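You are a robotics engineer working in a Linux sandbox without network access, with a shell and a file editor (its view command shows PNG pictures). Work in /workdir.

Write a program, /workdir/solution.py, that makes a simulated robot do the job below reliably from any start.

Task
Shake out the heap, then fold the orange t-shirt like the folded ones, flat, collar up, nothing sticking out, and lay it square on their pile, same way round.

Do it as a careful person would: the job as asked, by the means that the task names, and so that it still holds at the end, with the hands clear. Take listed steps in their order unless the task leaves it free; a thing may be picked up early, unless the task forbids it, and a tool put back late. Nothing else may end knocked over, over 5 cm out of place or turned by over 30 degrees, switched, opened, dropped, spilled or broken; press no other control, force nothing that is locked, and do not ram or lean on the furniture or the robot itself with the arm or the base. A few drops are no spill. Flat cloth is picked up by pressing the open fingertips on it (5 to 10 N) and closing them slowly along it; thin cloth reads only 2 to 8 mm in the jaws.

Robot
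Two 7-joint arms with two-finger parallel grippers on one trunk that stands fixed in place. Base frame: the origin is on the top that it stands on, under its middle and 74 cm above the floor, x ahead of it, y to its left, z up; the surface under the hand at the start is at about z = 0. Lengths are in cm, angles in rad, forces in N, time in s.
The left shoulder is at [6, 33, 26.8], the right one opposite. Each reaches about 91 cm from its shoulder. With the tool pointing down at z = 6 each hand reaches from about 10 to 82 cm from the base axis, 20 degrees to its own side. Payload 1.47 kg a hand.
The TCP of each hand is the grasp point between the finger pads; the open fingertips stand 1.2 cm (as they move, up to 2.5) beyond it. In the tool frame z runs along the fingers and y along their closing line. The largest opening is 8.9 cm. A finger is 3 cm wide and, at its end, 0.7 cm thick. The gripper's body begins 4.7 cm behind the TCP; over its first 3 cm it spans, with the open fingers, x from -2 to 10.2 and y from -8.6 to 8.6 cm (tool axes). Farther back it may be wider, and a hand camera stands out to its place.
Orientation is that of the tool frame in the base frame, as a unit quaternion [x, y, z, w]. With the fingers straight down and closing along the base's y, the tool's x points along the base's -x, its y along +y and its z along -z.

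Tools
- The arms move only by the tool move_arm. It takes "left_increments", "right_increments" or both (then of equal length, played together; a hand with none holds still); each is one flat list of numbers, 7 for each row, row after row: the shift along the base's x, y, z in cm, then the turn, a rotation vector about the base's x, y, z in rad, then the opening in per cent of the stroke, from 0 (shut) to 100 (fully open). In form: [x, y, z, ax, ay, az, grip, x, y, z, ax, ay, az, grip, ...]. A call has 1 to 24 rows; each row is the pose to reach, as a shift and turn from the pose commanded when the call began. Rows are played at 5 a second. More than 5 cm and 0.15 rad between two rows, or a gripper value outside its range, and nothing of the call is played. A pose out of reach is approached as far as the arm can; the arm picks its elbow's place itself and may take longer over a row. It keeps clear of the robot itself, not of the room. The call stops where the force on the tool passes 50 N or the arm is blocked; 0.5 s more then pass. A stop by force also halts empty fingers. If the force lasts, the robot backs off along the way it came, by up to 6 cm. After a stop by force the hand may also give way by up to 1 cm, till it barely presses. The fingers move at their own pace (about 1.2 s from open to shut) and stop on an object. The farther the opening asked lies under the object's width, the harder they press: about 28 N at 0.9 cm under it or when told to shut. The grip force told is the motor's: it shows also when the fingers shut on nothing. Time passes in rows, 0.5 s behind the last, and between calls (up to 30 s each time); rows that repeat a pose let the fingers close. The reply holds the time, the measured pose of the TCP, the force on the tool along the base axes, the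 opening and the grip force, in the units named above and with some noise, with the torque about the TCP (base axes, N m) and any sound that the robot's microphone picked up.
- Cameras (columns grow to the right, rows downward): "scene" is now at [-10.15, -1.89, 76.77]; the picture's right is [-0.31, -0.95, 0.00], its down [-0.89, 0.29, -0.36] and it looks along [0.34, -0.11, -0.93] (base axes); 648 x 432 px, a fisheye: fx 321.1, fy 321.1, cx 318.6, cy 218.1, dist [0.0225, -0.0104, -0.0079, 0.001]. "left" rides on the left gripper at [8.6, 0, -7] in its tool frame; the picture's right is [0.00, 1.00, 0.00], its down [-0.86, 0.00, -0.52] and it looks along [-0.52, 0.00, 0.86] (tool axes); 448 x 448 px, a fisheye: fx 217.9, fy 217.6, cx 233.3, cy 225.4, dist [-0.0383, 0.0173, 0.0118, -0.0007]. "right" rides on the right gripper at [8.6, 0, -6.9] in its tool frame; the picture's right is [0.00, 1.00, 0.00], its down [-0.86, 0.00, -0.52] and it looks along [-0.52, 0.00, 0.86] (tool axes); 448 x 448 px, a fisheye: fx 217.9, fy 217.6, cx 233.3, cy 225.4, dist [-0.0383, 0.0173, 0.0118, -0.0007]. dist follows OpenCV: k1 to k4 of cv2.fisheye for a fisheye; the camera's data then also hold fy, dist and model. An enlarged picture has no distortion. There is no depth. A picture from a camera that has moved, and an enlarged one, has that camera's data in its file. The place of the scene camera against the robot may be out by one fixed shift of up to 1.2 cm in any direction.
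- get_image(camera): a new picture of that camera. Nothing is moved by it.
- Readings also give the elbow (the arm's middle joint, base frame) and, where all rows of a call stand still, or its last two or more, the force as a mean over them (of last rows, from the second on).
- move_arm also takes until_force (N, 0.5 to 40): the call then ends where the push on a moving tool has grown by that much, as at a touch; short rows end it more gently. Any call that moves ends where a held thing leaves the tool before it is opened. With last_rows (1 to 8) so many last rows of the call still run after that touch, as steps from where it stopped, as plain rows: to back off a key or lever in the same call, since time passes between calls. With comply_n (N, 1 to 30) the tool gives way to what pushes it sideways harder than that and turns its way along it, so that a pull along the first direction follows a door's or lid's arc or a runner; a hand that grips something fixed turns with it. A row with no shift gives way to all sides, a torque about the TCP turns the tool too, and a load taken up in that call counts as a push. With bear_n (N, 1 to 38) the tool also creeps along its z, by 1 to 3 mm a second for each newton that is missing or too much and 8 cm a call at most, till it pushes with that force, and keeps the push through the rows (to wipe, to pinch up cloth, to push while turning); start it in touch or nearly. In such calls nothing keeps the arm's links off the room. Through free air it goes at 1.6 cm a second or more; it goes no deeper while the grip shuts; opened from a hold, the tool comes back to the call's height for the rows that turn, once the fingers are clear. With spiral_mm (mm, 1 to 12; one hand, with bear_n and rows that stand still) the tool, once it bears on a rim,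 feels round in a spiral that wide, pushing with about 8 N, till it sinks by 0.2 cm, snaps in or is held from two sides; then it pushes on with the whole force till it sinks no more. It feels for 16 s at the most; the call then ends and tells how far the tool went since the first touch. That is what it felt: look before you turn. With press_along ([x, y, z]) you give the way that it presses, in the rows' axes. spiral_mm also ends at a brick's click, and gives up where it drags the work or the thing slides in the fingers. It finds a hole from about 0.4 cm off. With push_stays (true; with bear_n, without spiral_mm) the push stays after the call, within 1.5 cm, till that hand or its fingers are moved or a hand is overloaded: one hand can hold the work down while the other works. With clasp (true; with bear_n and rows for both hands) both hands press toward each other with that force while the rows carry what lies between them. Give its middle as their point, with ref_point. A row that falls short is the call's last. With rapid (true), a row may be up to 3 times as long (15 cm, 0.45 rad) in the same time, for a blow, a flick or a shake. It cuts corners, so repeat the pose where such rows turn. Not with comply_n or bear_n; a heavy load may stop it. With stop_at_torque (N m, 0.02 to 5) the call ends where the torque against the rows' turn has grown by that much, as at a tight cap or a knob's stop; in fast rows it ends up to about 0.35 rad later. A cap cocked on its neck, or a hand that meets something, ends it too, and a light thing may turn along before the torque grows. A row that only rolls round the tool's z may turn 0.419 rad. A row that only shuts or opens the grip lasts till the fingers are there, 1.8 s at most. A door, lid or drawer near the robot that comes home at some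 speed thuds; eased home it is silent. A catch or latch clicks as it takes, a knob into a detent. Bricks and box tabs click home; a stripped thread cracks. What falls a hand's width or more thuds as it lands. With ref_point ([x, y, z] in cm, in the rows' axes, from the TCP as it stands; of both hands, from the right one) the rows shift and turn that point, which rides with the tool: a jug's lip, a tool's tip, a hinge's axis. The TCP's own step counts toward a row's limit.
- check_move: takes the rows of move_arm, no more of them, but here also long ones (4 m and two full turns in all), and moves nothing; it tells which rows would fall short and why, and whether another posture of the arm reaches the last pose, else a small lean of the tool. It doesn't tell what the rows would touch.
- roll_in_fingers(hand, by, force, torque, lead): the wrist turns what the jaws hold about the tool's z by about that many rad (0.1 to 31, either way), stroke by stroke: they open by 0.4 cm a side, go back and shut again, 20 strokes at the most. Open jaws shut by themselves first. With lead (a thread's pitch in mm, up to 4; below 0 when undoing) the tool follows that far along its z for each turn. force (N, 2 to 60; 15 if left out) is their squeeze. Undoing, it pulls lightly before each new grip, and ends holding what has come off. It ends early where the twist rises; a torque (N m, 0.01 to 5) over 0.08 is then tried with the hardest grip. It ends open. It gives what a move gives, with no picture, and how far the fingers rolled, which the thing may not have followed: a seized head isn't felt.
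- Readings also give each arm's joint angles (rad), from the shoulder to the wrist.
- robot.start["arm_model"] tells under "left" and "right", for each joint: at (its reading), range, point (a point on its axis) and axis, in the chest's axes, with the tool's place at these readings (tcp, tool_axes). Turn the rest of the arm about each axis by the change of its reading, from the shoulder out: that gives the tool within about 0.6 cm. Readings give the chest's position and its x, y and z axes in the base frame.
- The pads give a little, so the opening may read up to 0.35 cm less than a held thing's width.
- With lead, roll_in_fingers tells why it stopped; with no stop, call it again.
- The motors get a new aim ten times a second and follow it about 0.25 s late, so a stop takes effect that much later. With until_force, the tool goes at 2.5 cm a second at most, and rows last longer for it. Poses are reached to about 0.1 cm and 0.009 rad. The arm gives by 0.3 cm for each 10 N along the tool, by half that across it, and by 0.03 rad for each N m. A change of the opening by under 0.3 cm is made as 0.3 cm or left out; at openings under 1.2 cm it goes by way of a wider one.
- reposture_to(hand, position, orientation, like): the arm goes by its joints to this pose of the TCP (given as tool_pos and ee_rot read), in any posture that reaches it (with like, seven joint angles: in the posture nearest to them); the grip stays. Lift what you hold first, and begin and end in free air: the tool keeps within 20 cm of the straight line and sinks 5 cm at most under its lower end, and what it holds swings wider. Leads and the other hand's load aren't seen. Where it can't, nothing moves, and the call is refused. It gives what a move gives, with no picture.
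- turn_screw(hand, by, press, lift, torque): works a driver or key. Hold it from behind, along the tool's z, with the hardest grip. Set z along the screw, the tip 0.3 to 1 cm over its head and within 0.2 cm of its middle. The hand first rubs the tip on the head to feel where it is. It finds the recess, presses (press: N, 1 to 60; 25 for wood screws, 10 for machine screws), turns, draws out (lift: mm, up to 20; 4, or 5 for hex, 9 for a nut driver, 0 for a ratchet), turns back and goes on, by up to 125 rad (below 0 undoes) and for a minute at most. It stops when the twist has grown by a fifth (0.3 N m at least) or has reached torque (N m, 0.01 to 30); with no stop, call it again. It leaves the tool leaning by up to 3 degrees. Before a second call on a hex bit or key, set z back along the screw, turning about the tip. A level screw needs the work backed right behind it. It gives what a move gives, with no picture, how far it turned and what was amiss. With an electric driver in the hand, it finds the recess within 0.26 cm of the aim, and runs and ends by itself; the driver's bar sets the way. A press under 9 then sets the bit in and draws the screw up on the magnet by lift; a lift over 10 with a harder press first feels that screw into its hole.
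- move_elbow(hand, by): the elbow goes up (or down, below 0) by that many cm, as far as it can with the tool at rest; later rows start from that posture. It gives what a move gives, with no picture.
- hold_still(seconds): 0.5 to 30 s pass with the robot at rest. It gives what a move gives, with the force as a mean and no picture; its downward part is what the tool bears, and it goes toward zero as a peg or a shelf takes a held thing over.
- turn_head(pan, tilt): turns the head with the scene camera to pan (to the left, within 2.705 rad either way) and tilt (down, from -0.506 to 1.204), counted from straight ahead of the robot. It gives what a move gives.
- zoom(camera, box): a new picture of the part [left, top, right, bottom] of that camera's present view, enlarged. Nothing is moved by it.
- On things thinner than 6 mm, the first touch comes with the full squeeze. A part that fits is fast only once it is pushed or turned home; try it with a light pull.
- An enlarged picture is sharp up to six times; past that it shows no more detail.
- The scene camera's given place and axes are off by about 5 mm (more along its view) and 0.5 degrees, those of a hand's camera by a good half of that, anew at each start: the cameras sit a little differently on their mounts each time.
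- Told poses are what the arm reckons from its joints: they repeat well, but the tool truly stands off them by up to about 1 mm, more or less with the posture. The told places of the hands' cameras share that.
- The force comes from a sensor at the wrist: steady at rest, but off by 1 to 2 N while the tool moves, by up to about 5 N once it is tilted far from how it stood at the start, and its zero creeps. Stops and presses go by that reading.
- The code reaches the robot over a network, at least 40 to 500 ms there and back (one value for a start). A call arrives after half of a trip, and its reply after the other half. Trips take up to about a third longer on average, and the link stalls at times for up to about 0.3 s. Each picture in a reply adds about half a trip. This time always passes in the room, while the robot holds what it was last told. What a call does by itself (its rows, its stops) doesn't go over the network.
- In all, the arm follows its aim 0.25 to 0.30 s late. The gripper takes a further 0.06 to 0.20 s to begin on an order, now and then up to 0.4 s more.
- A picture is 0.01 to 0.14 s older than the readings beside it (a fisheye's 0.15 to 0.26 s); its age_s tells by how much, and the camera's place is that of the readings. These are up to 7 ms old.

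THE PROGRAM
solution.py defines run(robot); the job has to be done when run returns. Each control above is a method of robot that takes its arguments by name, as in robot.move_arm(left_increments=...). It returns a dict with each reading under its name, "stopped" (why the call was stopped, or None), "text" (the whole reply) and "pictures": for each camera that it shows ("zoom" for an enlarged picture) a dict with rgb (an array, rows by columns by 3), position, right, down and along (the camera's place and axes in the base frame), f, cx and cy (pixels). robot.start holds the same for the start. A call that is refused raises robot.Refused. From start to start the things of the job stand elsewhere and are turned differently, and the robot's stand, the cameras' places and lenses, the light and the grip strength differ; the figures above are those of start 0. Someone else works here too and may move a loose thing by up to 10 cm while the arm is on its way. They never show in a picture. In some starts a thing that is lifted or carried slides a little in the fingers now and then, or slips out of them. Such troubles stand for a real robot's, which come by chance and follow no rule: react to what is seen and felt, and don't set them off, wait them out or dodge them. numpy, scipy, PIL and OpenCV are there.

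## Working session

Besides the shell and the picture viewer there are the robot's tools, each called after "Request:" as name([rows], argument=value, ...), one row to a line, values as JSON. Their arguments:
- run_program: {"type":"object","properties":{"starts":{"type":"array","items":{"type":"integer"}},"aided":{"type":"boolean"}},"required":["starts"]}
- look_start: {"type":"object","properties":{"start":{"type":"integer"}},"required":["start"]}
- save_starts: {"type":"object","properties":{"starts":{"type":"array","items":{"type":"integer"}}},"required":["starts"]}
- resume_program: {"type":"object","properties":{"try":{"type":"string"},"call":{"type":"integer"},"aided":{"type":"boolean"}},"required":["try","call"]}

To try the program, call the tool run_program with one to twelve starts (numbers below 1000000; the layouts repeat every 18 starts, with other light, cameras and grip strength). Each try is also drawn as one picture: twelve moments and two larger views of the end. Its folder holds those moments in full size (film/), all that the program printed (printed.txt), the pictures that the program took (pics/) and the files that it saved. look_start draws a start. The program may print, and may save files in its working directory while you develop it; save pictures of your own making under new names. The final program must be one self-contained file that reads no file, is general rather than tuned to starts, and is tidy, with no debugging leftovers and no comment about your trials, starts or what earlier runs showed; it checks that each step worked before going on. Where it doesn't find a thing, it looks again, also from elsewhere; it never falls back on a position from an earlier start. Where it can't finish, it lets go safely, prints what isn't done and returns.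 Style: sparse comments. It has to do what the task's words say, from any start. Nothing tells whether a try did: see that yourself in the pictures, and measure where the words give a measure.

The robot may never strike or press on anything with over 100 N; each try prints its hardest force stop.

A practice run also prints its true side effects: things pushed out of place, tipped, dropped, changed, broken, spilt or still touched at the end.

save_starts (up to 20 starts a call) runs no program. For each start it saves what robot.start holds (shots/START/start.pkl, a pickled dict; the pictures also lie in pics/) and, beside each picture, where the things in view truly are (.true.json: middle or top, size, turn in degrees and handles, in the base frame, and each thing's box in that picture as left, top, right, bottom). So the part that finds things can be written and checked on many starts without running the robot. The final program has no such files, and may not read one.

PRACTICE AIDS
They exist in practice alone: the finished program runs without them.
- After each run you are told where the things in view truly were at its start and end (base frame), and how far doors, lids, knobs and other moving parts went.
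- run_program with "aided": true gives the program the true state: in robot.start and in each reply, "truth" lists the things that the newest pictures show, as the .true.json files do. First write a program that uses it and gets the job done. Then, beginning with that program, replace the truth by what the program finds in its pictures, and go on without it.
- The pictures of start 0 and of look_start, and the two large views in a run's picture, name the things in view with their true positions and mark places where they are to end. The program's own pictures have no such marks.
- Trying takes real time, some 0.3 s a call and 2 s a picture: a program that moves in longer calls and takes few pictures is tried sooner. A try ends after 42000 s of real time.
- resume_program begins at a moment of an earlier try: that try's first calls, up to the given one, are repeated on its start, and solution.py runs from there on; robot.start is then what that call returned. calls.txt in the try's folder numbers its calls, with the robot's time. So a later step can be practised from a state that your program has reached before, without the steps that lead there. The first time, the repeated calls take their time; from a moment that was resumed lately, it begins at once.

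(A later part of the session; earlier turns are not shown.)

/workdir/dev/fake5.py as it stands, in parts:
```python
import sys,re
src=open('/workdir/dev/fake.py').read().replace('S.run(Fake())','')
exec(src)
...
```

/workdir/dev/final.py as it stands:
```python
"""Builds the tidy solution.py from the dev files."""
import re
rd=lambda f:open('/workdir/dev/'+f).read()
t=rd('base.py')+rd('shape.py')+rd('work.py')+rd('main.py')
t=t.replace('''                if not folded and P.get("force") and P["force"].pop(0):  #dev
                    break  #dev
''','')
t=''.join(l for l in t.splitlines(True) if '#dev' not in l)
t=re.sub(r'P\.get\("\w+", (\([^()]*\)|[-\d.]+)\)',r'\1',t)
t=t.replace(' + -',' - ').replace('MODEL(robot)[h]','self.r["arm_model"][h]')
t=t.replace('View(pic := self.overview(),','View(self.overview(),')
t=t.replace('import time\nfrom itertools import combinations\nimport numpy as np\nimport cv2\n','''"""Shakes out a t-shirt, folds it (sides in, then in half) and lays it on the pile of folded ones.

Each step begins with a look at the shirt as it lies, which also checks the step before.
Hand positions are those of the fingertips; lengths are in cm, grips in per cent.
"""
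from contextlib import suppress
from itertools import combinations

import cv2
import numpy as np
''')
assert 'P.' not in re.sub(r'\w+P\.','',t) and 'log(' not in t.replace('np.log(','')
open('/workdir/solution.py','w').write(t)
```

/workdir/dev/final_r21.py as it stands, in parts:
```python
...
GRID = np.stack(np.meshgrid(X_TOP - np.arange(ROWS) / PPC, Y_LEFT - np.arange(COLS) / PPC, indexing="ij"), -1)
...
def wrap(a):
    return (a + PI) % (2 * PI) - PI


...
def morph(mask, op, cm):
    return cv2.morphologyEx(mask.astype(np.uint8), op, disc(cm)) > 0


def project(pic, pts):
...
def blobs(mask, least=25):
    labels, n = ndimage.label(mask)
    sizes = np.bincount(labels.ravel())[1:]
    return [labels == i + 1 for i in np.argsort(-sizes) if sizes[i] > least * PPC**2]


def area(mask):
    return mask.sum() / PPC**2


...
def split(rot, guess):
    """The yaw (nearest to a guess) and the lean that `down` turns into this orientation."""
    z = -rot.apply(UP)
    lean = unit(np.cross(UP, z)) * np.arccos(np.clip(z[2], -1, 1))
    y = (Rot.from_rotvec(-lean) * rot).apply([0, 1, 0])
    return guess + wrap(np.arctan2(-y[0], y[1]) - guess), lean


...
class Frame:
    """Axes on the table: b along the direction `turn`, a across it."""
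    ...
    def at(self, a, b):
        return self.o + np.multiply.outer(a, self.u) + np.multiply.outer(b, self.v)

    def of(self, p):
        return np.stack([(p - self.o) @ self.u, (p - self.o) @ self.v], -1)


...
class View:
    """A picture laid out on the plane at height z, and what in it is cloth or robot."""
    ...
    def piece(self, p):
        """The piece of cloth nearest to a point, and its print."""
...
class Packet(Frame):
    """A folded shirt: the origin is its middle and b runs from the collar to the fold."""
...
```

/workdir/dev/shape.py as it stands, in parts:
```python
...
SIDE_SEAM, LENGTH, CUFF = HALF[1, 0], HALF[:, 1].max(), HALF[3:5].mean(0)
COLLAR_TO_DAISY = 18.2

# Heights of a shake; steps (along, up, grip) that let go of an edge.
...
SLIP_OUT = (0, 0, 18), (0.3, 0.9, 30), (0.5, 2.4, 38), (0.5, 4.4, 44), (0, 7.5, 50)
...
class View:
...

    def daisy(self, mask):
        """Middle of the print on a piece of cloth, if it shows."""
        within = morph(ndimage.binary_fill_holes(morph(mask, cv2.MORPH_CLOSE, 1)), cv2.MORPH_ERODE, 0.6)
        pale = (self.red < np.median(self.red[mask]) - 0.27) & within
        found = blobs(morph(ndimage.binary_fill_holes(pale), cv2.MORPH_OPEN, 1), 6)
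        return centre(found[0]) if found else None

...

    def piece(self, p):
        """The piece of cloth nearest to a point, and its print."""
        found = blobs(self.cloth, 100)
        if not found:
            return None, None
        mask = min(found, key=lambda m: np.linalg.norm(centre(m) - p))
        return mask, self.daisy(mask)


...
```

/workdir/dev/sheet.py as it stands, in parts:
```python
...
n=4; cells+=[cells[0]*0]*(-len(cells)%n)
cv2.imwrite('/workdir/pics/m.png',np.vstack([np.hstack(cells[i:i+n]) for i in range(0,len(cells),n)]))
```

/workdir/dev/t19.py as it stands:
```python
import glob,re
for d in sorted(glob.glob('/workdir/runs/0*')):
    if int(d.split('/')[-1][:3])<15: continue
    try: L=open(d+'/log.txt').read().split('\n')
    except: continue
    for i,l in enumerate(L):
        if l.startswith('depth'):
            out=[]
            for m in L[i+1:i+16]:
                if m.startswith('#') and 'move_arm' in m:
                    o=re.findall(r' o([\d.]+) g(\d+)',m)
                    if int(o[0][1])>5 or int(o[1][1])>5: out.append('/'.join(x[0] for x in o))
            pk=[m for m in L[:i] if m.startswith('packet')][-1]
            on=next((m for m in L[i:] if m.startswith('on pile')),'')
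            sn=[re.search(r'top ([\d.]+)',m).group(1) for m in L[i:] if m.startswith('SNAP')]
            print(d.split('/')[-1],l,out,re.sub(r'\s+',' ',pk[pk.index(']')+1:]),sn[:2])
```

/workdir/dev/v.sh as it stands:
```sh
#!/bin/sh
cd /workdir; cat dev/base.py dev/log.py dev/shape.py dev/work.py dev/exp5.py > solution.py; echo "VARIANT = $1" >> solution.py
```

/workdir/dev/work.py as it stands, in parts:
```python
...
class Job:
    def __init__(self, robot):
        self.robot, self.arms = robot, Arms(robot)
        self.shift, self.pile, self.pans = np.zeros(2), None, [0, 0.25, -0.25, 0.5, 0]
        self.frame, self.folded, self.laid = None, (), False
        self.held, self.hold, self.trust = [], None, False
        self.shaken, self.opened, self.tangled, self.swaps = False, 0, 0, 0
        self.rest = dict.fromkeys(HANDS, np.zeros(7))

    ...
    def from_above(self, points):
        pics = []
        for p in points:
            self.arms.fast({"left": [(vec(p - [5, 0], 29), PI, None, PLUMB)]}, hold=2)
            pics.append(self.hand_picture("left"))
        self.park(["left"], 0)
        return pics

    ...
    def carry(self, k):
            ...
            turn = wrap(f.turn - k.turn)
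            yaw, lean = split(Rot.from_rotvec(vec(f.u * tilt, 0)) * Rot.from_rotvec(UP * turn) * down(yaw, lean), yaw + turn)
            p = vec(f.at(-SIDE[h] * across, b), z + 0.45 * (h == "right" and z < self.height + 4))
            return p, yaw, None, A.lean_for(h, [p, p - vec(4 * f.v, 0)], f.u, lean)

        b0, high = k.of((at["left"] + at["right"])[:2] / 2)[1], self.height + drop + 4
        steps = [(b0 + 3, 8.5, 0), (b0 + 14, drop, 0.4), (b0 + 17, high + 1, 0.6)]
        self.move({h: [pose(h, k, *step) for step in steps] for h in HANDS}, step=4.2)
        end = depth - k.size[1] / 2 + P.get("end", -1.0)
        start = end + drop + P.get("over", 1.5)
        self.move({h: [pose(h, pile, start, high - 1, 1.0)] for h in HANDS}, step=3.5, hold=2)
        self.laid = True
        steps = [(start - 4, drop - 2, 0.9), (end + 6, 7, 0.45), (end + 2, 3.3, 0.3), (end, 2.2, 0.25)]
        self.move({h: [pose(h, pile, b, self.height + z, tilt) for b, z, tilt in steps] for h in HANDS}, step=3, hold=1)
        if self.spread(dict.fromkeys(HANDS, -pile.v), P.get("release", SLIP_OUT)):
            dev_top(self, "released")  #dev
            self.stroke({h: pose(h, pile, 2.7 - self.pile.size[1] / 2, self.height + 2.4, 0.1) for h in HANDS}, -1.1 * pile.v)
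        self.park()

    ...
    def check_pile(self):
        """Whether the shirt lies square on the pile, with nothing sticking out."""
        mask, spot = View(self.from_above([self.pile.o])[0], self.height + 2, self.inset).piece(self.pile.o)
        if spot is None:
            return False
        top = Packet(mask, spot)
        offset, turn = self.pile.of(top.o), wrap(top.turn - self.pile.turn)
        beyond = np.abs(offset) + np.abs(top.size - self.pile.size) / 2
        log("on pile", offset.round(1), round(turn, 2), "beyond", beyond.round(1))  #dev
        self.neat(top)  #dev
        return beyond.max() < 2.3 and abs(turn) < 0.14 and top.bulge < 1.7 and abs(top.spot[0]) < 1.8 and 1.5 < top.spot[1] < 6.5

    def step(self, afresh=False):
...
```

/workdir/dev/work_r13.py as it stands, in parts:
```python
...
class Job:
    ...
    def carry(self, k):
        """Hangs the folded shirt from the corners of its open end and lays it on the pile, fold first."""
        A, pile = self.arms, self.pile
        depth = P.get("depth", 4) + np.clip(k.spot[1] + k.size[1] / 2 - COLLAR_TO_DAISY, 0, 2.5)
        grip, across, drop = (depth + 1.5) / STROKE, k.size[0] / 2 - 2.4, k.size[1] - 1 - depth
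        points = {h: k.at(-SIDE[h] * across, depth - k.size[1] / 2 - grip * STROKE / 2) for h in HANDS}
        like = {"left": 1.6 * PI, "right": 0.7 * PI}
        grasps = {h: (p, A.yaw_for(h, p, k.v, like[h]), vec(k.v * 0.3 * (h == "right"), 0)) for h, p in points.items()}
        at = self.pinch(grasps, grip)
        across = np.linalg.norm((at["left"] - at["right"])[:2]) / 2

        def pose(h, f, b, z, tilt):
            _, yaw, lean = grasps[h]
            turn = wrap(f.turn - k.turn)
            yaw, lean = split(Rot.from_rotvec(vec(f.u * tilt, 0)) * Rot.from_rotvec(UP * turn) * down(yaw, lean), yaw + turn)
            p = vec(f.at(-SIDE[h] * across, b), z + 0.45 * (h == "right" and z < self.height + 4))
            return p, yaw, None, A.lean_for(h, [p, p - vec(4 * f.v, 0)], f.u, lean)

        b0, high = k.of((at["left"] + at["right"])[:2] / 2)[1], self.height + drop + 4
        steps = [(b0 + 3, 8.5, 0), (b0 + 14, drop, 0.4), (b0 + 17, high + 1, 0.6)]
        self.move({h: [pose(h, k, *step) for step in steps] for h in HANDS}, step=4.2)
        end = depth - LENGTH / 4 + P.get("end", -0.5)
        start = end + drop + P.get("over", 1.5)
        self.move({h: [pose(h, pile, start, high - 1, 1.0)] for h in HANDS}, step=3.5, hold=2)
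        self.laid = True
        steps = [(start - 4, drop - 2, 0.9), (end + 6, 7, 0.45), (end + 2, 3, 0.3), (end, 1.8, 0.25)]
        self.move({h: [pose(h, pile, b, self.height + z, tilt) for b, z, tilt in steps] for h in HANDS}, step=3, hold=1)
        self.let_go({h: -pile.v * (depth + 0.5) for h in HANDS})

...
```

```bash
cd /workdir; sed -i "s/pk=\[m for m in L\[:i\] if m.startswith('packet')\]\[-1\]/pk=(['] ']+[m for m in L[:i] if m.startswith('packet')])[-1]/" dev/t19.py; python3 dev/t19.py | sed "s/'//g" | tail -n +9; sed -n 1,200p runs/021_start389/calls.txt | tail -22 | cut -c1-200
```

```text
016_start0 depth 5.2 []   []
016_start0 depth 5.2 []   []
016_start0 depth 5.2 []   []
016_start0 depth 5.2 []   []
016_start0 depth 5.2 []   []
016_start0 depth 5.2 []   []
016_start0 depth 5.2 []   []
016_start0 depth 5.2 []   []
016_start0 depth 5.2 []   []
016_start0 depth 5.2 []   []
016_start0 depth 5.2 []   []
016_start0 depth 5.2 []   []
016_start2 depth 5.2 []   []
016_start2 depth 5.2 []   []
016_start2 depth 5.2 []   []
016_start2 depth 5.2 []   []
016_start2 depth 5.2 []   []
016_start2 depth 5.2 []   []
016_start2 depth 5.2 []   []
016_start2 depth 5.2 []   []
016_start2 depth 5.2 []   []
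016_start2 depth 5.2 []   []
016_start2 depth 5.2 []   []
016_start2 depth 5.2 []   []
016_start3 depth 5.2 []   []
016_start3 depth 5.2 []   []
016_start3 depth 5.2 []   []
016_start3 depth 5.2 []   []
016_start3 depth 5.2 []   []
016_start3 depth 5.2 []   []
016_start3 depth 5.2 []   []
016_start3 depth 5.2 []   []
016_start3 depth 5.2 []   []
016_start3 depth 5.2 []   []
016_start3 depth 5.2 []   []
016_start3 depth 5.2 []   []
016_start3 depth 5.2 []   []
018_start253 depth 6.6 [1.08/1.12, 1.0/1.0, 0.96/1.0, 0.96/0.96]  -0.29 [21. 24.5] bulge 0.7 dent 0.5 spot [-0.5 5.6] D 17.8 []
018_start258 depth 6.9 [0.99/1.1, 0.91/0.99, 0.91/0.99, 0.91/0.99]  -0.1 [21.5 25.1] bulge 0.9 dent 0.6 spot [0.1 6.1] D 18.7 []
018_start262 depth 7.3 [1.04/0.96, 1.0/0.88, 1.0/0.84, 1.0/0.84]  -0.21 [22. 25.4] bulge 0.7 dent 0.9 spot [0.3 6. ] D 18.7 []
018_start271 depth 6.7 [1.03/0.77, 0.97/0.73, 0.92/0.73, 0.92/0.68]  -0.23 [22.3 24.1] bulge 0.4 dent 0.6 spot [-1.6 4.8] D 16.8 []
018_start274 depth 6.0 [0.83/0.75, 0.75/0.73, 0.73/0.73, 0.73/0.68]  -0.19 [22.2 24.8] bulge 0.5 dent 0.4 spot [0.7 5.6] D 18.0 []
018_start276 depth 5.9 [1.04/0.88, 0.88/0.84, 0.88/0.8, 0.88/0.76]  -0.07 [20.8 23.4] bulge 0.5 dent 0.4 spot [-1.8 4.6] D 16.3 []
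018_start280 depth 7.3 [0.96/0.96, 0.92/0.92, 0.92/0.92, 0.92/0.89]  -0.32 [21.8 24.4] bulge 0.3 dent 0.5 spot [1.2 5.4] D 17.6 []
018_start289 depth 7.3 [0.92/0.84, 0.84/0.69, 0.8/0.69, 0.8/0.69]  -0.25 [21.4 25. ] bulge 0.8 dent 1.0 spot [-1.5 4.4] D 16.9 []
018_start298 depth 6.4 [1.04/0.81, 0.96/0.72, 0.96/0.72, 0.96/0.67]  -0.31 [22.1 23.9] bulge 1.3 dent 0.6 spot [-0.4 4.9] D 16.9 []
019_start308 depth 7.4 [0.8/0.91, 0.72/0.87, 0.72/0.84, 0.72/0.84]  -0.51 [20.6 25.1] bulge 0.4 dent 1.1 spot [-0.4 4.6] D 17.2 []
019_start309 depth 6.1 [0.77/0.65, 0.72/0.53, 0.72/0.53, 0.67/0.48]  -0.31 [20.6 25.3] bulge 0.5 dent 0.9 spot [-0.2 5.2] D 17.9 []
019_start311 depth 8.5 [1.03/0.99, 0.97/0.92, 0.97/0.88, 0.97/0.88]  -0.1 [20.6 25.8] bulge 1.0 dent 0.6 spot [-0.1 4.1] D 17.0 []
019_start313 depth 5.2 [0.73/0.73, 0.64/0.67, 0.64/0.67, 0.64/0.64]  -0.08 [20.4 24.5] bulge 0.6 dent 0.4 spot [-0.3 5.5] D 17.7 []
019_start314 depth 6.1 [0.68/0.8, 0.65/0.76, 0.61/0.72, 0.65/0.65]  -0.2 [20.8 25.1] bulge 0.4 dent 1.0 spot [-0.2 4.9] D 17.5 []
019_start315 depth 5.6 [0.99/0.91, 0.91/0.8, 0.88/0.8, 0.77/0.67]  -0.31 [20.9 24.8] bulge 0.4 dent 0.6 spot [0.1 5.1] D 17.5 []
019_start317 depth 5.7 [0.76/0.88, 0.64/0.71, 0.64/0.71, 0.6/0.64]  -0.22 [20.7 24.8] bulge 0.7 dent 0.6 spot [-0.3 4.9] D 17.3 []
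019_start318 depth 5.2 [0.97/0.9, 0.86/0.82, 0.82/0.74, 0.7/0.66]  -0.18 [20.5 25. ] bulge 0.5 dent 0.4 spot [-0. 5.9] D 18.4 []
019_start319 depth 5.9 [0.67/0.92, 0.59/0.67, 0.59/0.67, 0.59/0.73]  -0.28 [20.6 25.2] bulge 1.1 dent 0.5 spot [0.6 5.2] D 17.8 []
019_start320 depth 7.6 []  -0.28 [20.8 25. ] bulge 0.8 dent 1.0 spot [-0.1 4.2] D 16.7 []
019_start320 depth 7.3 [5.63/5.77]  -0.36 [20.8 24.6] bulge 0.5 dent 0.8 spot [-0.3 3.9] D 16.2 []
019_start320 depth 6.5 [0.81/1.04, 0.81/0.92, 0.76/0.87, 0.76/0.81]  -0.52 [20.7 23.9] bulge 0.7 dent 0.8 spot [-0.4 3.8] D 15.7 []
019_start321 depth 5.3 [1.0/0.7, 0.93/0.59, 0.89/0.59, 0.85/0.59]  0.07 [20.6 24.8] bulge 0.6 dent 0.6 spot [0.2 5.3] D 17.6 []
020_start325 depth 6.8 [0.92/0.92, 0.89/0.89, 0.89/0.82, 0.82/0.82]  -0.32 [21.4 25. ] bulge 0.7 dent 0.4 spot [-0.4 5.6] D 18.0 []
020_start330 depth 6.7 [0.92/0.8, 0.88/0.76, 0.88/0.76, 0.88/0.71]  -0.31 [20.9 24.8] bulge 0.6 dent 0.4 spot [0.2 5.9] D 18.3 []
020_start334 depth 6.6 [0.94/1.01, 0.91/0.94, 0.88/0.94, 0.88/0.94]  -0.26 [21.3 24.8] bulge 0.8 dent 0.6 spot [0.2 6.1] D 18.5 []
020_start343 depth 5.7 [0.85/0.92, 0.76/0.88, 0.76/0.88, 0.72/0.85]  -0.07 [20.3 24.2] bulge 0.5 dent 0.3 spot [0.2 5.9] D 18.0 []
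020_start346 depth 6.3 [1.0/1.2, 0.84/0.96, 0.84/0.96, 0.84/0.92]  -0.27 [21.2 24.2] bulge 0.3 dent 0.5 spot [0.6 5.4] D 17.5 []
020_start348 depth 6.1 [0.97/0.84, 0.84/0.8, 0.84/0.8, 0.8/0.8]  -0.27 [21.2 24.2] bulge 0.4 dent 0.2 spot [-0.3 5.6] D 17.7 []
020_start352 depth 6.8 [1.09/0.83, 1.0/0.77, 1.0/0.77, 1.0/0.77, 0.0/0.36]  -0.31 [21.1 25.2] bulge 0.3 dent 0.6 spot [0.4 6.3] D 18.9 []
020_start352 depth 6.4 [0.88/0.95, 0.83/0.88, 0.83/0.88, 0.83/0.83]  -0.28 [21. 25.2] bulge 0.7 dent 0.4 spot [0.9 6.8] D 19.4 []
020_start361 depth 6.2 [1.0/0.84, 0.92/0.76, 0.88/0.76, 0.88/0.72]  -0.39 [21. 24.6] bulge 0.6 dent 0.5 spot [-0.1 6.1] D 18.4 []
020_start364 depth 6.8 [0.92/0.84, 0.88/0.76, 0.88/0.76, 0.84/0.72]  -0.17 [22. 24.9] bulge 1.0 dent 1.0 spot [-1.2 6.6] D 19.0 []
020_start370 depth 6.8 [1.04/0.85, 0.96/0.81, 0.96/0.81, 1.0/0.75]  -0.29 [20.6 25.1] bulge 0.9 dent 0.4 spot [-0. 6.4] D 19.0 []
026_start396 depth 5.9 [0.91/0.83, 0.83/0.81, 0.83/0.81, 0.83/0.73]  -0.51 [21.5 24.6] bulge 0.5 dent 0.4 spot [-0.2 5.5] D 17.8 [7.6, 7.5]
026_start398 depth 5.2 [0.76/0.96, 0.68/0.84, 0.68/0.8, 0.68/0.72]  -0.46 [20.7 24.4] bulge 0.4 dent 0.5 spot [-0.4 5.4] D 17.6 [7.8, 7.1]
026_start399 depth 6.0 [0.8/0.59, 0.77/0.49, 0.77/0.45, 0.73/0.45]  -0.37 [21.1 25.6] bulge 0.4 dent 0.6 spot [-0.7 6.4] D 19.2 [11.2, 11.2]
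026_start401 depth 5.5 [0.76/0.87, 0.73/0.84, 0.73/0.81, 0.73/0.81]  -0.2 [21.2 25.4] bulge 0.8 dent 0.5 spot [0.6 6.1] D 18.7 [7.4, 7.1]
026_start403 depth 5.2 [0.84/0.93, 0.75/0.81, 0.75/0.81, 0.72/0.75]  -0.04 [20.8 24.6] bulge 0.4 dent 0.5 spot [-0.1 5.8] D 18.2 [7.4, 7.1]
026_start407 depth 5.2 [0.79/0.85, 0.72/0.79, 0.72/0.76, 0.68/0.68]  -0.18 [20.6 24.8] bulge 0.4 dent 0.5 spot [0.5 5.6] D 18.0 [7.3, 7.2]
026_start408 depth 5.2 [0.92/0.88, 0.8/0.76, 0.76/0.71, 0.71/0.67]  -0.17 [20.8 24.7] bulge 0.5 dent 0.5 spot [-0.2 5.4] D 17.8 [8.0, 8.0]
026_start409 depth 5.2 [0.68/0.85, 0.65/0.75, 0.65/0.71, 0.61/0.68]  -0.3 [21. 25.] bulge 0.4 dent 0.5 spot [0.6 5.8] D 18.3 [7.3, 7.2]
026_start410 depth 5.2 [0.91/0.81, 0.83/0.75, 0.81/0.75, 0.75/0.73]  -0.47 [21.1 24.2] bulge 0.5 dent 0.4 spot [-0.5 5.2] D 17.3 [8.6, 7.3]
026_start411 depth 5.5 [0.88/0.88, 0.8/0.8, 0.75/0.75, 0.75/0.68]  -0.02 [20.7 24.7] bulge 0.4 dent 0.5 spot [-0.5 6.4] D 18.7 [8.4, 7.3]
026_start412 depth 5.2 [1.05/0.81, 0.96/0.71, 0.93/0.68, 0.87/0.65]  -0.22 [20.6 24.8] bulge 0.4 dent 0.5 spot [-0. 5.9] D 18.3 [7.8, 7.8]
026_start413 depth 5.3 [0.89/0.59, 0.79/0.53, 0.79/0.49, 0.76/0.49]  -0.01 [20.6 24.3] bulge 0.5 dent 0.5 spot [-0. 4.6] D 16.8 [7.3, 7.3]
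45 107.6 s move_arm
46 109.8 s move_arm
47 110.0 s zoom
48 112.3 s move_arm
49 112.6 s get_image
50 113.1 s get_image
51 115.5 s move_arm
52 119.7 s move_arm
53 123.3 s move_arm
54 127.1 s move_arm
55 130.3 s move_arm
56 133.6 s move_arm
57 136.9 s move_arm
58 138.6 s move_arm
59 139.9 s move_arm
60 141.7 s move_arm
61 144.9 s move_arm
62 146.6 s reposture_to
63 151.9 s reposture_to
64 153.6 s move_arm
65 153.9 s get_image
66 155.4 s move_arm
```

```bash
cd /workdir; cp dev/final_r21.py dev/fr21.py; cat > dev/t20.py <<'E'
import sys,json,glob,cv2,numpy as np,pickle
sys.path.insert(0,'/workdir/dev'); import fr21 as S
def load(f):
    p=json.load(open(f[:-4]+'.json')); p['rgb']=cv2.imread(f)[...,::-1].copy()
    v,u=np.mgrid[:448,:448]; du,dv=(u-p['cx'])/p['f'],(v-p['cy'])/p['f']
    p['rgb']*=((dv<0.05+np.clip(np.abs(du)-0.45,0,0.25))&(np.hypot(du,dv)<0.98))[...,None].astype(np.uint8)
    return p
out=[]
for d in sorted(glob.glob('/workdir/runs/0*')):
    r=int(d.split('/')[-1][:3]); s=int(d.split('start')[-1])
    if r not in (13,15,18,19,20,21,26,27,28): continue
    th=json.load(open(f'/workdir/shots/{s%18}/pics/000_scene.true.json'))['things']
    o=np.array(th[1]['centre'][:2])
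    fs=[]
    for f in sorted(glob.glob(d+'/pics/*left.png')):
        p=json.load(open(f[:-4]+'.json'))
        if np.linalg.norm(np.array(p['position'][:2])-o-[3.6,0])<8 and 36<p['position'][2]<41: fs.append(f)
    if len(fs)<3: continue
    for f in fs[2:3] if r==26 else fs[2:]:
        out.append((f'{r}:{s}:{f[-12:-9]}',o,th[1]['yaw'],load(fs[0]),load(fs[1]),load(f)))
pickle.dump(out,open('/workdir/dev/checks.pkl','wb')); print(len(out))
E
python3 dev/t20.py
cat > dev/t21.py <<'E'
import sys,cv2,numpy as np,pickle
sys.path.insert(0,'/workdir/dev'); import fr21 as S
from scipy import ndimage
inset=np.minimum(63-S.GRID[...,0],62-np.abs(S.GRID[...,1]))
def feats(pic,z,o):
    v=S.View(pic,z,inset); mask,spot=v.piece(o)
    if spot is None: return None
    within=S.morph(ndimage.binary_fill_holes(S.morph(mask,cv2.MORPH_CLOSE,1)),cv2.MORPH_ERODE,0.6)
    pale=(v.red<np.median(v.red[mask])-0.27)&within
    b=S.blobs(S.morph(ndimage.binary_fill_holes(pale),cv2.MORPH_OPEN,1),6)[0]
    k=S.Packet(mask,spot); ab=k.of(S.GRID)
    core=(np.abs(ab[...,0])<k.size[0]/2-2)&(np.abs(ab[...,1])<k.size[1]/2-2)&(np.linalg.norm(S.GRID-spot,axis=-1)>4.5)&(ab[...,1]<k.spot[1]+2)
    sh=cv2.GaussianBlur(v.shade,(0,0),1)
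    med=np.median(sh[core])
    dark=(sh[core]<med-0.3).sum()/25
    return S.area(b),dark,np.std(sh[core]),k
cells=[];W=250
for name,o,yaw,p0,p1,p in pickle.load(open('/workdir/dev/checks.pkl','rb')):
    a=feats(p0,3.8,o); b=feats(p,5.8,o)
    if a is None or b is None: print(name,None); t='none'
    else: print(name,'pile %.1f top %.1f ratio %.2f dark %.1f %.1f std %.3f'%(a[0],b[0],b[0]/a[0],a[1],b[1],b[2])); t='%.0f %.0f %.2f'%(b[0],b[1],b[2])
    F=S.Frame(o,np.radians(yaw-90))
    a_,b_=np.meshgrid(np.linspace(-16,16,W),np.linspace(16,-16,W))
    uv=S.project(p,np.dstack([F.at(a_,b_),np.full(a_.shape,5.6)])).astype(np.float32)
    im=cv2.remap(p['rgb'],uv[...,0],uv[...,1],cv2.INTER_CUBIC)[...,::-1].copy()
    cv2.putText(im,name,(4,14),0,0.5,(255,255,0),1); cv2.putText(im,t,(4,W-6),0,0.5,(255,0,0),2); cells.append(im)
n=8; cells+=[cells[0]*0]*(-len(cells)%n)
cv2.imwrite('/workdir/pics/m.png',np.vstack([np.hstack(cells[i:i+n]) for i in range(0,len(cells),n)]))
E
python3 dev/t21.py
```

```text
104
13:105:079 pile 26.6 top 24.6 ratio 0.93 dark 0.0 4.1 std 0.145
13:107:081 pile 26.4 top 16.4 ratio 0.62 dark 0.0 38.0 std 0.223
13:107:085 pile 26.4 top 16.6 ratio 0.63 dark 0.0 40.3 std 0.222
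13:108:079 pile 26.7 top 24.1 ratio 0.90 dark 0.0 19.0 std 0.169
13:108:215 pile 26.7 top 26.1 ratio 0.98 dark 0.0 40.4 std 0.245
13:108:219 pile 26.7 top 26.0 ratio 0.98 dark 0.0 40.8 std 0.246
13:109:142 pile 27.3 top 20.2 ratio 0.74 dark 0.0 3.0 std 0.097
13:113:080 pile 27.5 top 27.0 ratio 0.98 dark 0.0 0.6 std 0.105
13:115:077 pile 26.9 top 12.6 ratio 0.47 dark 0.0 46.8 std 0.263
13:115:082 pile 26.9 top 12.3 ratio 0.46 dark 0.0 47.0 std 0.261
13:118:139 pile 27.9 top 25.2 ratio 0.90 dark 1.9 42.2 std 0.362
13:118:143 pile 27.9 top 25.3 ratio 0.91 dark 1.9 41.0 std 0.340
13:118:231 pile 27.9 top 24.4 ratio 0.87 dark 1.9 78.2 std 0.267
13:118:234 pile 27.9 top 23.9 ratio 0.86 dark 1.9 83.4 std 0.481
13:120:116 pile 28.4 top 24.0 ratio 0.85 dark 0.0 54.1 std 0.237
13:127:176 pile 27.2 top 21.9 ratio 0.80 dark 0.0 3.9 std 0.104
15:198:079 pile 26.4 top 26.0 ratio 0.98 dark 0.0 1.4 std 0.078
15:217:208 pile 28.2 top 24.0 ratio 0.85 dark 0.0 0.0 std 0.087
15:218:078 pile 26.4 top 26.3 ratio 1.00 dark 0.0 0.1 std 0.064
15:219:078 pile 26.0 top 25.2 ratio 0.97 dark 0.8 33.3 std 0.224
15:244:162 pile 27.0 top 26.6 ratio 0.98 dark 0.0 1.3 std 0.130
18:253:168 pile 28.0 top 25.2 ratio 0.90 dark 0.0 0.4 std 0.095
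18:258:238 pile 26.5 top 20.4 ratio 0.77 dark 0.0 0.8 std 0.103
18:262:131 pile 26.9 top 21.6 ratio 0.80 dark 0.0 19.4 std 0.195
18:271:156 pile 27.4 top 25.5 ratio 0.93 dark 0.0 21.4 std 0.195
18:274:184 pile 27.0 top 25.4 ratio 0.94 dark 0.0 0.3 std 0.103
18:276:249 pile 27.5 top 23.8 ratio 0.87 dark 0.0 27.2 std 0.198
18:280:150 pile 26.9 top 23.8 ratio 0.89 dark 0.0 8.0 std 0.137
18:289:180 pile 27.0 top 23.2 ratio 0.86 dark 0.0 2.7 std 0.087
18:298:181 pile 27.0 top 21.8 ratio 0.81 dark 0.0 0.0 std 0.069
19:308:084 pile 26.3 top 26.2 ratio 1.00 dark 0.0 3.6 std 0.119
19:308:095 pile 26.3 top 26.8 ratio 1.02 dark 0.0 23.8 std 0.202
19:308:106 pile 26.3 top 26.5 ratio 1.01 dark 0.0 23.6 std 0.198
19:309:083 pile 27.5 top 27.4 ratio 1.00 dark 0.0 17.2 std 0.181
19:309:095 pile 27.5 top 27.5 ratio 1.00 dark 0.0 18.4 std 0.167
19:309:106 pile 27.5 top 27.4 ratio 1.00 dark 0.0 18.8 std 0.166
19:311:082 pile 26.4 top 26.1 ratio 0.99 dark 0.0 7.0 std 0.136
19:311:094 pile 26.4 top 26.2 ratio 0.99 dark 0.0 6.1 std 0.139
19:311:103 pile 26.4 top 24.8 ratio 0.94 dark 0.0 20.2 std 0.202
19:313:080 pile 27.5 top 25.8 ratio 0.94 dark 0.0 0.2 std 0.068
19:313:091 pile 27.5 top 25.8 ratio 0.94 dark 0.0 0.2 std 0.086
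19:313:103 pile 27.5 top 25.7 ratio 0.93 dark 0.0 0.1 std 0.084
19:314:079 pile 26.2 top 25.9 ratio 0.99 dark 0.0 2.0 std 0.128
19:314:090 pile 26.2 top 25.5 ratio 0.97 dark 0.0 2.7 std 0.126
19:314:100 pile 26.2 top 25.7 ratio 0.98 dark 0.0 3.9 std 0.130
19:315:082 pile 27.0 top 25.4 ratio 0.94 dark 0.0 0.5 std 0.094
19:315:093 pile 27.0 top 25.7 ratio 0.95 dark 0.0 0.0 std 0.092
19:315:104 pile 27.0 top 24.3 ratio 0.90 dark 0.0 8.7 std 0.128
19:317:082 pile 26.8 top 25.7 ratio 0.96 dark 0.0 0.6 std 0.073
19:317:093 pile 26.8 top 26.5 ratio 0.99 dark 0.0 4.7 std 0.119
19:317:104 pile 26.8 top 26.3 ratio 0.98 dark 0.0 4.6 std 0.117
19:318:090 pile 26.0 top 25.3 ratio 0.98 dark 0.0 0.3 std 0.095
19:318:100 pile 26.0 top 25.6 ratio 0.99 dark 0.0 1.5 std 0.106
19:319:081 pile 27.6 top 25.6 ratio 0.93 dark 0.0 1.0 std 0.080
19:319:093 pile 27.6 top 26.8 ratio 0.97 dark 0.0 0.2 std 0.066
19:319:102 pile 27.6 top 27.9 ratio 1.01 dark 0.0 0.0 std 0.051
19:320:103 pile 27.1 top 26.3 ratio 0.97 dark 0.0 8.3 std 0.165
19:320:113 pile 27.1 top 25.5 ratio 0.94 dark 0.0 13.1 std 0.164
19:320:124 pile 27.1 top 25.6 ratio 0.95 dark 0.0 14.3 std 0.170
19:321:080 pile 27.7 top 25.6 ratio 0.92 dark 0.0 37.5 std 0.228
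19:321:092 pile 27.7 top 25.8 ratio 0.93 dark 0.0 33.6 std 0.212
19:321:101 pile 27.7 top 24.4 ratio 0.88 dark 0.0 32.9 std 0.246
20:325:135 pile 28.1 top 27.0 ratio 0.96 dark 0.0 0.5 std 0.098
20:330:149 pile 26.9 top 26.0 ratio 0.97 dark 0.0 1.4 std 0.075
20:334:224 pile 26.8 top 26.0 ratio 0.97 dark 0.0 21.5 std 0.179
20:334:228 pile 26.8 top 25.9 ratio 0.97 dark 0.0 22.1 std 0.180
20:343:195 pile 26.4 top 25.7 ratio 0.97 dark 0.0 0.0 std 0.078
20:346:198 pile 27.5 top 26.4 ratio 0.96 dark 0.0 7.9 std 0.146
20:348:272 pile 26.6 top 24.2 ratio 0.91 dark 0.0 5.1 std 0.136
20:348:276 pile 26.6 top 24.5 ratio 0.92 dark 0.0 5.1 std 0.137
20:352:164 pile 27.1 top 25.0 ratio 0.92 dark 0.0 43.2 std 0.275
20:352:169 pile 27.1 top 24.9 ratio 0.92 dark 0.0 43.7 std 0.276
20:352:300 pile 27.1 top 25.8 ratio 0.95 dark 0.0 27.7 std 0.201
20:361:165 pile 27.8 top 24.3 ratio 0.87 dark 0.0 9.0 std 0.122
20:364:166 pile 27.1 top 22.4 ratio 0.83 dark 0.0 42.2 std 0.233
20:370:133 pile 28.0 top 25.7 ratio 0.92 dark 0.0 7.2 std 0.131
21:378:085 pile 26.6 top 27.0 ratio 1.01 dark 0.0 0.0 std 0.062
21:379:176 pile 27.2 top 25.9 ratio 0.95 dark 0.0 16.9 std 0.199
21:380:088 pile 27.3 top 26.4 ratio 0.97 dark 0.0 0.6 std 0.106
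21:381:085 pile 27.1 top 27.3 ratio 1.01 dark 0.0 25.3 std 0.170
21:381:089 pile 27.1 top 27.4 ratio 1.01 dark 0.0 26.0 std 0.170
21:381:346 pile 27.1 top 25.6 ratio 0.94 dark 0.0 0.4 std 0.107
21:382:304 pile 27.2 top 24.8 ratio 0.91 dark 0.0 2.9 std 0.109
21:383:087 pile 27.0 top 28.3 ratio 1.05 dark 0.0 4.8 std 0.107
21:383:091 pile 27.0 top 28.3 ratio 1.05 dark 0.0 5.2 std 0.110
21:383:242 pile 27.0 top 25.3 ratio 0.94 dark 0.0 1.4 std 0.080
21:384:149 pile 26.7 top 24.9 ratio 0.93 dark 0.0 0.0 std 0.076
21:385:084 pile 27.1 top 26.4 ratio 0.97 dark 0.0 0.0 std 0.083
21:386:084 pile 27.3 top 26.2 ratio 0.96 dark 0.0 1.3 std 0.120
21:387:087 pile 27.4 top 27.4 ratio 1.00 dark 0.0 20.6 std 0.176
21:388:133 pile 27.4 top 25.4 ratio 0.93 dark 0.0 0.0 std 0.082
21:389:085 pile 27.6 top 27.7 ratio 1.00 dark 0.0 17.6 std 0.176
26:396:087 pile 27.4 top 25.3 ratio 0.93 dark 0.0 1.4 std 0.087
26:398:083 pile 26.8 top 26.7 ratio 1.00 dark 0.0 0.0 std 0.066
26:399:087 pile 26.7 top 8.7 ratio 0.32 dark 0.0 28.9 std 0.252
26:401:085 pile 26.6 top 26.8 ratio 1.00 dark 0.0 0.2 std 0.120
26:403:084 pile 26.2 top 25.6 ratio 0.98 dark 0.0 4.9 std 0.140
26:407:089 pile 29.2 top 27.8 ratio 0.95 dark 0.3 0.7 std 0.129
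26:408:086 pile 27.2 top 25.7 ratio 0.95 dark 0.0 7.8 std 0.133
26:409:095 pile 26.7 top 23.7 ratio 0.89 dark 0.0 0.9 std 0.075
26:410:086 pile 26.6 top 26.5 ratio 1.00 dark 0.0 11.7 std 0.147
26:411:086 pile 27.6 top 27.0 ratio 0.98 dark 0.0 0.5 std 0.067
26:412:084 pile 26.4 top 25.6 ratio 0.97 dark 0.0 0.3 std 0.134
26:413:084 pile 27.0 top 23.4 ratio 0.87 dark 0.0 0.6 std 0.079
```

View /workdir/pics/m.png

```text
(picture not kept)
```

```bash
cd /workdir; cat > dev/t22.py <<'E'
import sys,cv2,numpy as np,pickle
sys.path.insert(0,'/workdir/dev'); import fr21 as S
inset=np.minimum(63-S.GRID[...,0],62-np.abs(S.GRID[...,1]))
res=[]
for name,o,yaw,p0,p1,p in pickle.load(open('/workdir/dev/checks.pkl','rb')):
    v=S.View(p,5.8,inset); mask,spot=v.piece(o)
    k=S.Packet(mask,spot); ab=k.of(S.GRID)
    core=(np.abs(ab[...,0])<k.size[0]/2-1.5)&(ab[...,1]>3.5-k.size[1]/2)&(np.linalg.norm(S.GRID-spot,axis=-1)>4.5)&(ab[...,1]<k.spot[1]+1)
    det=cv2.GaussianBlur(v.shade,(0,0),3)-cv2.GaussianBlur(v.shade,(0,0),0.8)
    res.append(((det[core]>0.12).sum()/25,(det[core]>0.2).sum()/25,(det[core]>0.07).sum()/25,name))
for r in sorted(res)[::-1][:40]: print(r)
E
python3 dev/t22.py
```

```text
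(np.float64(41.92), np.float64(17.88), np.float64(69.64), '13:118:231')
(np.float64(39.56), np.float64(17.08), np.float64(55.8), '13:118:234')
(np.float64(16.36), np.float64(6.44), np.float64(29.6), '26:399:087')
(np.float64(14.32), np.float64(2.68), np.float64(24.36), '19:321:101')
(np.float64(13.12), np.float64(1.48), np.float64(38.44), '20:364:166')
(np.float64(11.88), np.float64(1.72), np.float64(33.64), '20:352:169')
(np.float64(11.88), np.float64(1.64), np.float64(33.88), '20:352:164')
(np.float64(10.0), np.float64(1.0), np.float64(24.8), '20:334:228')
(np.float64(9.88), np.float64(1.08), np.float64(24.72), '20:334:224')
(np.float64(8.72), np.float64(1.44), np.float64(24.2), '18:262:131')
(np.float64(8.4), np.float64(2.64), np.float64(24.4), '20:352:300')
(np.float64(7.28), np.float64(2.24), np.float64(16.52), '18:276:249')
(np.float64(6.88), np.float64(1.48), np.float64(15.28), '19:308:095')
(np.float64(6.68), np.float64(1.4), np.float64(14.92), '19:308:106')
(np.float64(5.88), np.float64(0.24), np.float64(13.68), '19:311:103')
(np.float64(5.4), np.float64(1.36), np.float64(12.88), '21:389:085')
(np.float64(5.04), np.float64(0.12), np.float64(21.12), '15:219:078')
(np.float64(4.84), np.float64(2.0), np.float64(8.64), '13:115:082')
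(np.float64(4.48), np.float64(1.92), np.float64(8.92), '13:115:077')
(np.float64(4.28), np.float64(0.16), np.float64(19.4), '19:321:080')
(np.float64(4.28), np.float64(0.0), np.float64(11.32), '19:315:104')
(np.float64(3.88), np.float64(0.24), np.float64(9.04), '19:320:124')
(np.float64(3.6), np.float64(1.56), np.float64(14.56), '21:379:176')
(np.float64(3.44), np.float64(0.0), np.float64(8.8), '21:381:085')
(np.float64(3.28), np.float64(0.36), np.float64(8.8), '19:314:100')
(np.float64(3.28), np.float64(0.0), np.float64(9.0), '21:381:089')
(np.float64(3.24), np.float64(0.0), np.float64(23.64), '20:346:198')
(np.float64(3.12), np.float64(0.48), np.float64(12.48), '18:271:156')
(np.float64(2.88), np.float64(0.0), np.float64(10.8), '19:317:104')
(np.float64(2.84), np.float64(0.04), np.float64(6.96), '19:320:113')
(np.float64(2.72), np.float64(0.0), np.float64(9.24), '19:318:100')
(np.float64(2.56), np.float64(0.0), np.float64(10.76), '19:317:093')
(np.float64(2.48), np.float64(0.48), np.float64(9.0), '20:370:133')
(np.float64(2.48), np.float64(0.0), np.float64(12.4), '21:387:087')
(np.float64(2.44), np.float64(0.04), np.float64(12.0), '13:108:219')
(np.float64(2.4), np.float64(0.04), np.float64(10.36), '19:308:084')
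(np.float64(2.4), np.float64(0.0), np.float64(13.92), '13:108:079')
(np.float64(2.16), np.float64(0.0), np.float64(7.08), '19:313:103')
(np.float64(2.04), np.float64(0.0), np.float64(13.88), '19:321:092')
(np.float64(1.96), np.float64(0.48), np.float64(7.2), '13:118:139')
```

```bash
cd /workdir; cp dev/work.py dev/work_r26.py; cp dev/shape.py dev/shape_r26.py; python3 - <<'E'
def sub(f,a,b):
    t=open(f).read(); assert t.count(a)==1,(a,t.count(a)); open(f,'w').write(t.replace(a,b))
S,W='dev/shape.py','dev/work.py'
sub(S,'''    def daisy(self, mask):
        """Middle of the print on a piece of cloth, if it shows."""''','''    def daisy(self, mask, least=6):
        """Middle of the print on a piece of cloth, if at least this area of it shows."""''')
sub(S,"cv2.MORPH_OPEN, 1), 6)\n        return centre","cv2.MORPH_OPEN, 1), least)\n        return centre")
sub(S,'''    def piece(self, p):''','''    def smooth(self, mask, k, most):
        """Whether a folded shirt shows its whole print, and no more than this area of sharp creases above it."""
        a, b = np.moveaxis(k.of(GRID), -1, 0)
        chest = (np.abs(a) < k.size[0] / 2 - 1.5) & (b > 3.5 - k.size[1] / 2) & (b < k.spot[1] + 1) & (np.hypot(a - k.spot[0], b - k.spot[1]) > 4.5)
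        lines = cv2.GaussianBlur(self.shade, (0, 0), 3) - cv2.GaussianBlur(self.shade, (0, 0), 0.8) > 0.12
        return area(lines & chest) < most and self.daisy(mask, 0.7 * DAISY_AREA) is not None

    def piece(self, p):''')
sub(S,"COLLAR_TO_DAISY = 18.2\n","COLLAR_TO_DAISY, DAISY_AREA = 18.2, 26.5\n")
sub(W,'P.get("release", SLIP_OUT)','SLIP_OUT')
sub(W,'P.get("end", -1.0)','P.get("end", -0.5)')
sub(W,'''        """Whether the shirt lies square on the pile, with nothing sticking out."""
        mask, spot = View(self.from_above([self.pile.o])[0], self.height + 2, self.inset).piece(self.pile.o)
''','''        """Whether the shirt lies smooth and square on the pile, with nothing sticking out."""
        self.checks += 1
        view = View(self.from_above([self.pile.o])[0], self.height + 2, self.inset)
        mask, spot = view.piece(self.pile.o)
''')
sub(W,'''        return beyond.max() < 2.3 and abs(turn) < 0.14 and top.bulge < 1.7 and abs(top.spot[0]) < 1.8 and 1.5 < top.spot[1] < 6.5
''','''        square = beyond.max() < 2.3 and abs(turn) < 0.12 and top.bulge < 1.7
        return square and abs(top.spot[0]) < 1.8 and 1.5 < top.spot[1] < 6.8 and view.smooth(mask, top, 5 + 4.5 * self.checks)
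''')
sub(W,"self.shaken, self.opened, self.tangled, self.swaps = False, 0, 0, 0","self.shaken, self.opened, self.tangled, self.swaps, self.checks = False, 0, 0, 0, 0")
E
python3 dev/final.py; diff dev/final_r21.py solution.py; cat > dev/t23.py <<'E'
import sys,cv2,numpy as np,pickle
sys.path.insert(0,'/workdir'); import solution as S
inset=np.minimum(63-S.GRID[...,0],62-np.abs(S.GRID[...,1]))
for name,o,yaw,p0,p1,p in pickle.load(open('/workdir/dev/checks.pkl','rb')):
    v=S.View(p,5.8,inset); mask,spot=v.piece(o)
    k=S.Packet(mask,spot)
    if not v.smooth(mask,k,9.5): print(name,end=' ')
    if name[:2] in('21','26'): print('   ',name,k.spot.round(1),round(k.bulge,1),round(S.wrap(k.turn-np.radians(yaw-90)),2))
E
python3 dev/t23.py; grep -h "on pile" runs/026*/log.txt
```

```text
277c277
< COLLAR_TO_DAISY = 18.2
---
> COLLAR_TO_DAISY, DAISY_AREA = 18.2, 26.5
281a282
> SLIP_OUT = (0, 0, 18), (0.3, 0.9, 30), (0.5, 2.4, 38), (0.5, 4.4, 44), (0, 7.5, 50)
367,368c368,369
<     def daisy(self, mask):
<         """Middle of the print on a piece of cloth, if it shows."""
---
>     def daisy(self, mask, least=6):
>         """Middle of the print on a piece of cloth, if at least this area of it shows."""
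371c372
<         found = blobs(morph(ndimage.binary_fill_holes(pale), cv2.MORPH_OPEN, 1), 6)
---
>         found = blobs(morph(ndimage.binary_fill_holes(pale), cv2.MORPH_OPEN, 1), least)
379a381,387
>     def smooth(self, mask, k, most):
>         """Whether a folded shirt shows its whole print, and no more than this area of sharp creases above it."""
>         a, b = np.moveaxis(k.of(GRID), -1, 0)
>         chest = (np.abs(a) < k.size[0] / 2 - 1.5) & (b > 3.5 - k.size[1] / 2) & (b < k.spot[1] + 1) & (np.hypot(a - k.spot[0], b - k.spot[1]) > 4.5)
>         lines = cv2.GaussianBlur(self.shade, (0, 0), 3) - cv2.GaussianBlur(self.shade, (0, 0), 0.8) > 0.12
>         return area(lines & chest) < most and self.daisy(mask, 0.7 * DAISY_AREA) is not None
> 
469c477
<         self.shaken, self.opened, self.tangled, self.swaps = False, 0, 0, 0
---
>         self.shaken, self.opened, self.tangled, self.swaps, self.checks = False, 0, 0, 0, 0
756c764
<         end = depth - k.size[1] / 2 - 1.0
---
>         end = depth - k.size[1] / 2 - 0.5
762c770
<         if self.spread(dict.fromkeys(HANDS, -pile.v), SPREAD + ((0, 7.5, 98),)):
---
>         if self.spread(dict.fromkeys(HANDS, -pile.v), SLIP_OUT):
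949,950c957,960
<         """Whether the shirt lies square on the pile, with nothing sticking out."""
<         mask, spot = View(self.from_above([self.pile.o])[0], self.height + 2, self.inset).piece(self.pile.o)
---
>         """Whether the shirt lies smooth and square on the pile, with nothing sticking out."""
>         self.checks += 1
>         view = View(self.from_above([self.pile.o])[0], self.height + 2, self.inset)
>         mask, spot = view.piece(self.pile.o)
956c966,967
<         return beyond.max() < 2.3 and abs(turn) < 0.14 and top.bulge < 1.7 and abs(top.spot[0]) < 1.8 and 1.5 < top.spot[1] < 6.5
---
>         square = beyond.max() < 2.3 and abs(turn) < 0.12 and top.bulge < 1.7
>         return square and abs(top.spot[0]) < 1.8 and 1.5 < top.spot[1] < 6.8 and view.smooth(mask, top, 5 + 4.5 * self.checks)
13:107:081 13:107:085 13:115:077 13:115:082 13:118:231 13:118:234 19:321:101 20:334:224 20:334:228 20:352:164 20:352:169 20:364:166     21:378:085 [-0.   4.3] 1.0 -0.07
    21:379:176 [-0.7  4.6] 1.4 -0.01
    21:380:088 [0.2 4.8] 1.2 -0.04
    21:381:085 [-0.   2.6] 1.3 1.58
    21:381:089 [-0.1  2.6] 1.1 1.57
    21:381:346 [1.2 4.4] 0.9 0.02
    21:382:304 [-0.3  4.6] 0.9 -0.04
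    21:383:087 [0.8 1.8] 1.5 1.54
    21:383:091 [0.7 1.8] 1.7 1.54
    21:383:242 [-0.5  3.5] 0.8 -0.09
    21:384:149 [1.3 3.9] 0.8 -0.01
    21:385:084 [-0.6  4.1] 0.7 -0.09
    21:386:084 [0.2 4.9] 0.8 -0.05
    21:387:087 [0.2 4.9] 1.0 -0.02
    21:388:133 [1.1 4.8] 0.8 -0.04
    21:389:085 [0.3 3.2] 1.1 -0.14
    26:396:087 [-0.2  4.3] 0.8 -0.01
    26:398:083 [0.1 4.1] 0.7 -0.08
26:399:087     26:399:087 [-0.7  5.9] 1.2 -0.03
    26:401:085 [0.3 3.7] 0.7 -0.01
    26:403:084 [0.1 3.7] 1.2 -0.03
    26:407:089 [0.1 3. ] 0.6 0.04
    26:408:086 [0.1 4.5] 1.0 -0.06
    26:409:095 [-0.3  3.5] 1.7 -0.03
    26:410:086 [-0.1  4.2] 0.8 -0.08
    26:411:086 [-0.3  4.6] 1.1 -0.1
    26:412:084 [-0.1  4.4] 1.0 -0.01
    26:413:084 [-0.2  3.7] 0.8 -0.05
on pile [-0.3 -0.8] 0.02 beyond [0.6 0.9]
on pile [0.4 0.2] -0.03 beyond [0.5 0.4]
on pile [-1.1  0.1] 0.02 beyond [1.3 0.4]
on pile [ 0.1 -1.2] 0.03 beyond [0.2 1.8]
on pile [-0.3 -1.3] 0.02 beyond [0.6 1.9]
on pile [-0.8 -1.2] 0.08 beyond [0.9 1.8]
on pile [-0.1 -0.5] -0.03 beyond [0.3 0.7]
on pile [ 0.5 -0.8] 0.05 beyond [0.5 1. ]
on pile [ 0.  -0.5] -0.04 beyond [0.1 0.7]
on pile [-0.3 -0. ] -0.05 beyond [0.5 0. ]
on pile [0.3 0.3] 0.04 beyond [0.5 0.6]
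on pile [-0.3 -0.7] -0.0 beyond [0.4 0.8]
```

```bash
cd /workdir; timeout 250 python3 dev/fake.py 0 2>&1 | tail -4; timeout 200 python3 dev/fake.py 1 2>&1 | tail -3; python3 -m pyflakes solution.py; sed -n 272,290p solution.py; grep -n "#" solution.py; wc -l solution.py; cp solution.py dev/final_r27.py
```

```text
Not done: the shirt is not neatly folded on its pile (it would not come out neat).
Not done: the shirt is not neatly folded on its pile (it would not come out neat).


# Half the outline of the flat shirt: across from its middle, up from its hem.
HALF = np.array([(0, 0), (18.25, 0), (18.25, 29.7), (22.1, 28.1), (28.1, 38.1), (15.5, 46.0), (6.3, 50.3), (3.5, 49.1), (0, 48.8)])
SIDE_SEAM, LENGTH, CUFF = HALF[1, 0], HALF[:, 1].max(), HALF[3:5].mean(0)
COLLAR_TO_DAISY, DAISY_AREA = 18.2, 26.5

# Heights of a shake; steps (along, up, grip) that let go of an edge.
SHAKE = (6, -5, -5, 6) * 2 + (0,)
SPREAD = (0, 0, 18), (0.8, 0.2, 36), (1.6, 0.4, 55), (2.6, 0.6, 75), (3.8, 0.8, 98), (3.8, 3.5, 98)
SLIP_OUT = (0, 0, 18), (0.3, 0.9, 30), (0.5, 2.4, 38), (0.5, 4.4, 44), (0, 7.5, 50)


def wipe(length):
    return (0, 0, 50), (length, 0, 50), (length, 3, 50)


def trace(poly, step=1.0):
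    """Evenly spaced points round a closed polygon."""
22:STROKE = 0.0888  # cm of opening for each per cent of grip
25:# Pictures are laid out on a grid over the table, PPC pixels to the cm.
274:# Half the outline of the flat shirt: across from its middle, up from its hem.
279:# Heights of a shake; steps (along, up, grip) that let go of an edge.
402:        mask = mask | hull & (np.linalg.norm(GRID - spot, axis=-1) < 10)  # the lettering can pass for table
480:    # Seeing
580:    # Hands
669:    # Folding
701:        high = np.interp(sleeve, (22, 25), (38.5, CUFF[1]))  # a tucked sleeve is held near the shoulder
708:        reach[own] += min(pull, 1.5) * np.interp(sleeve, (23.5, 25.5), (1, 0))  # the pull draws a tucked sleeve out
746:        depth = np.clip(max(k.size[1] - upper + 5, k.size[1] - under + 4.2), 5.2, 6.8)  # deep enough to catch both layers
782:    # Shaking out
918:    # What to do next
924:        for hem in range(5):  # a laid hem may be rolled in
1043 solution.py
python3.13: No module named pyflakes
```

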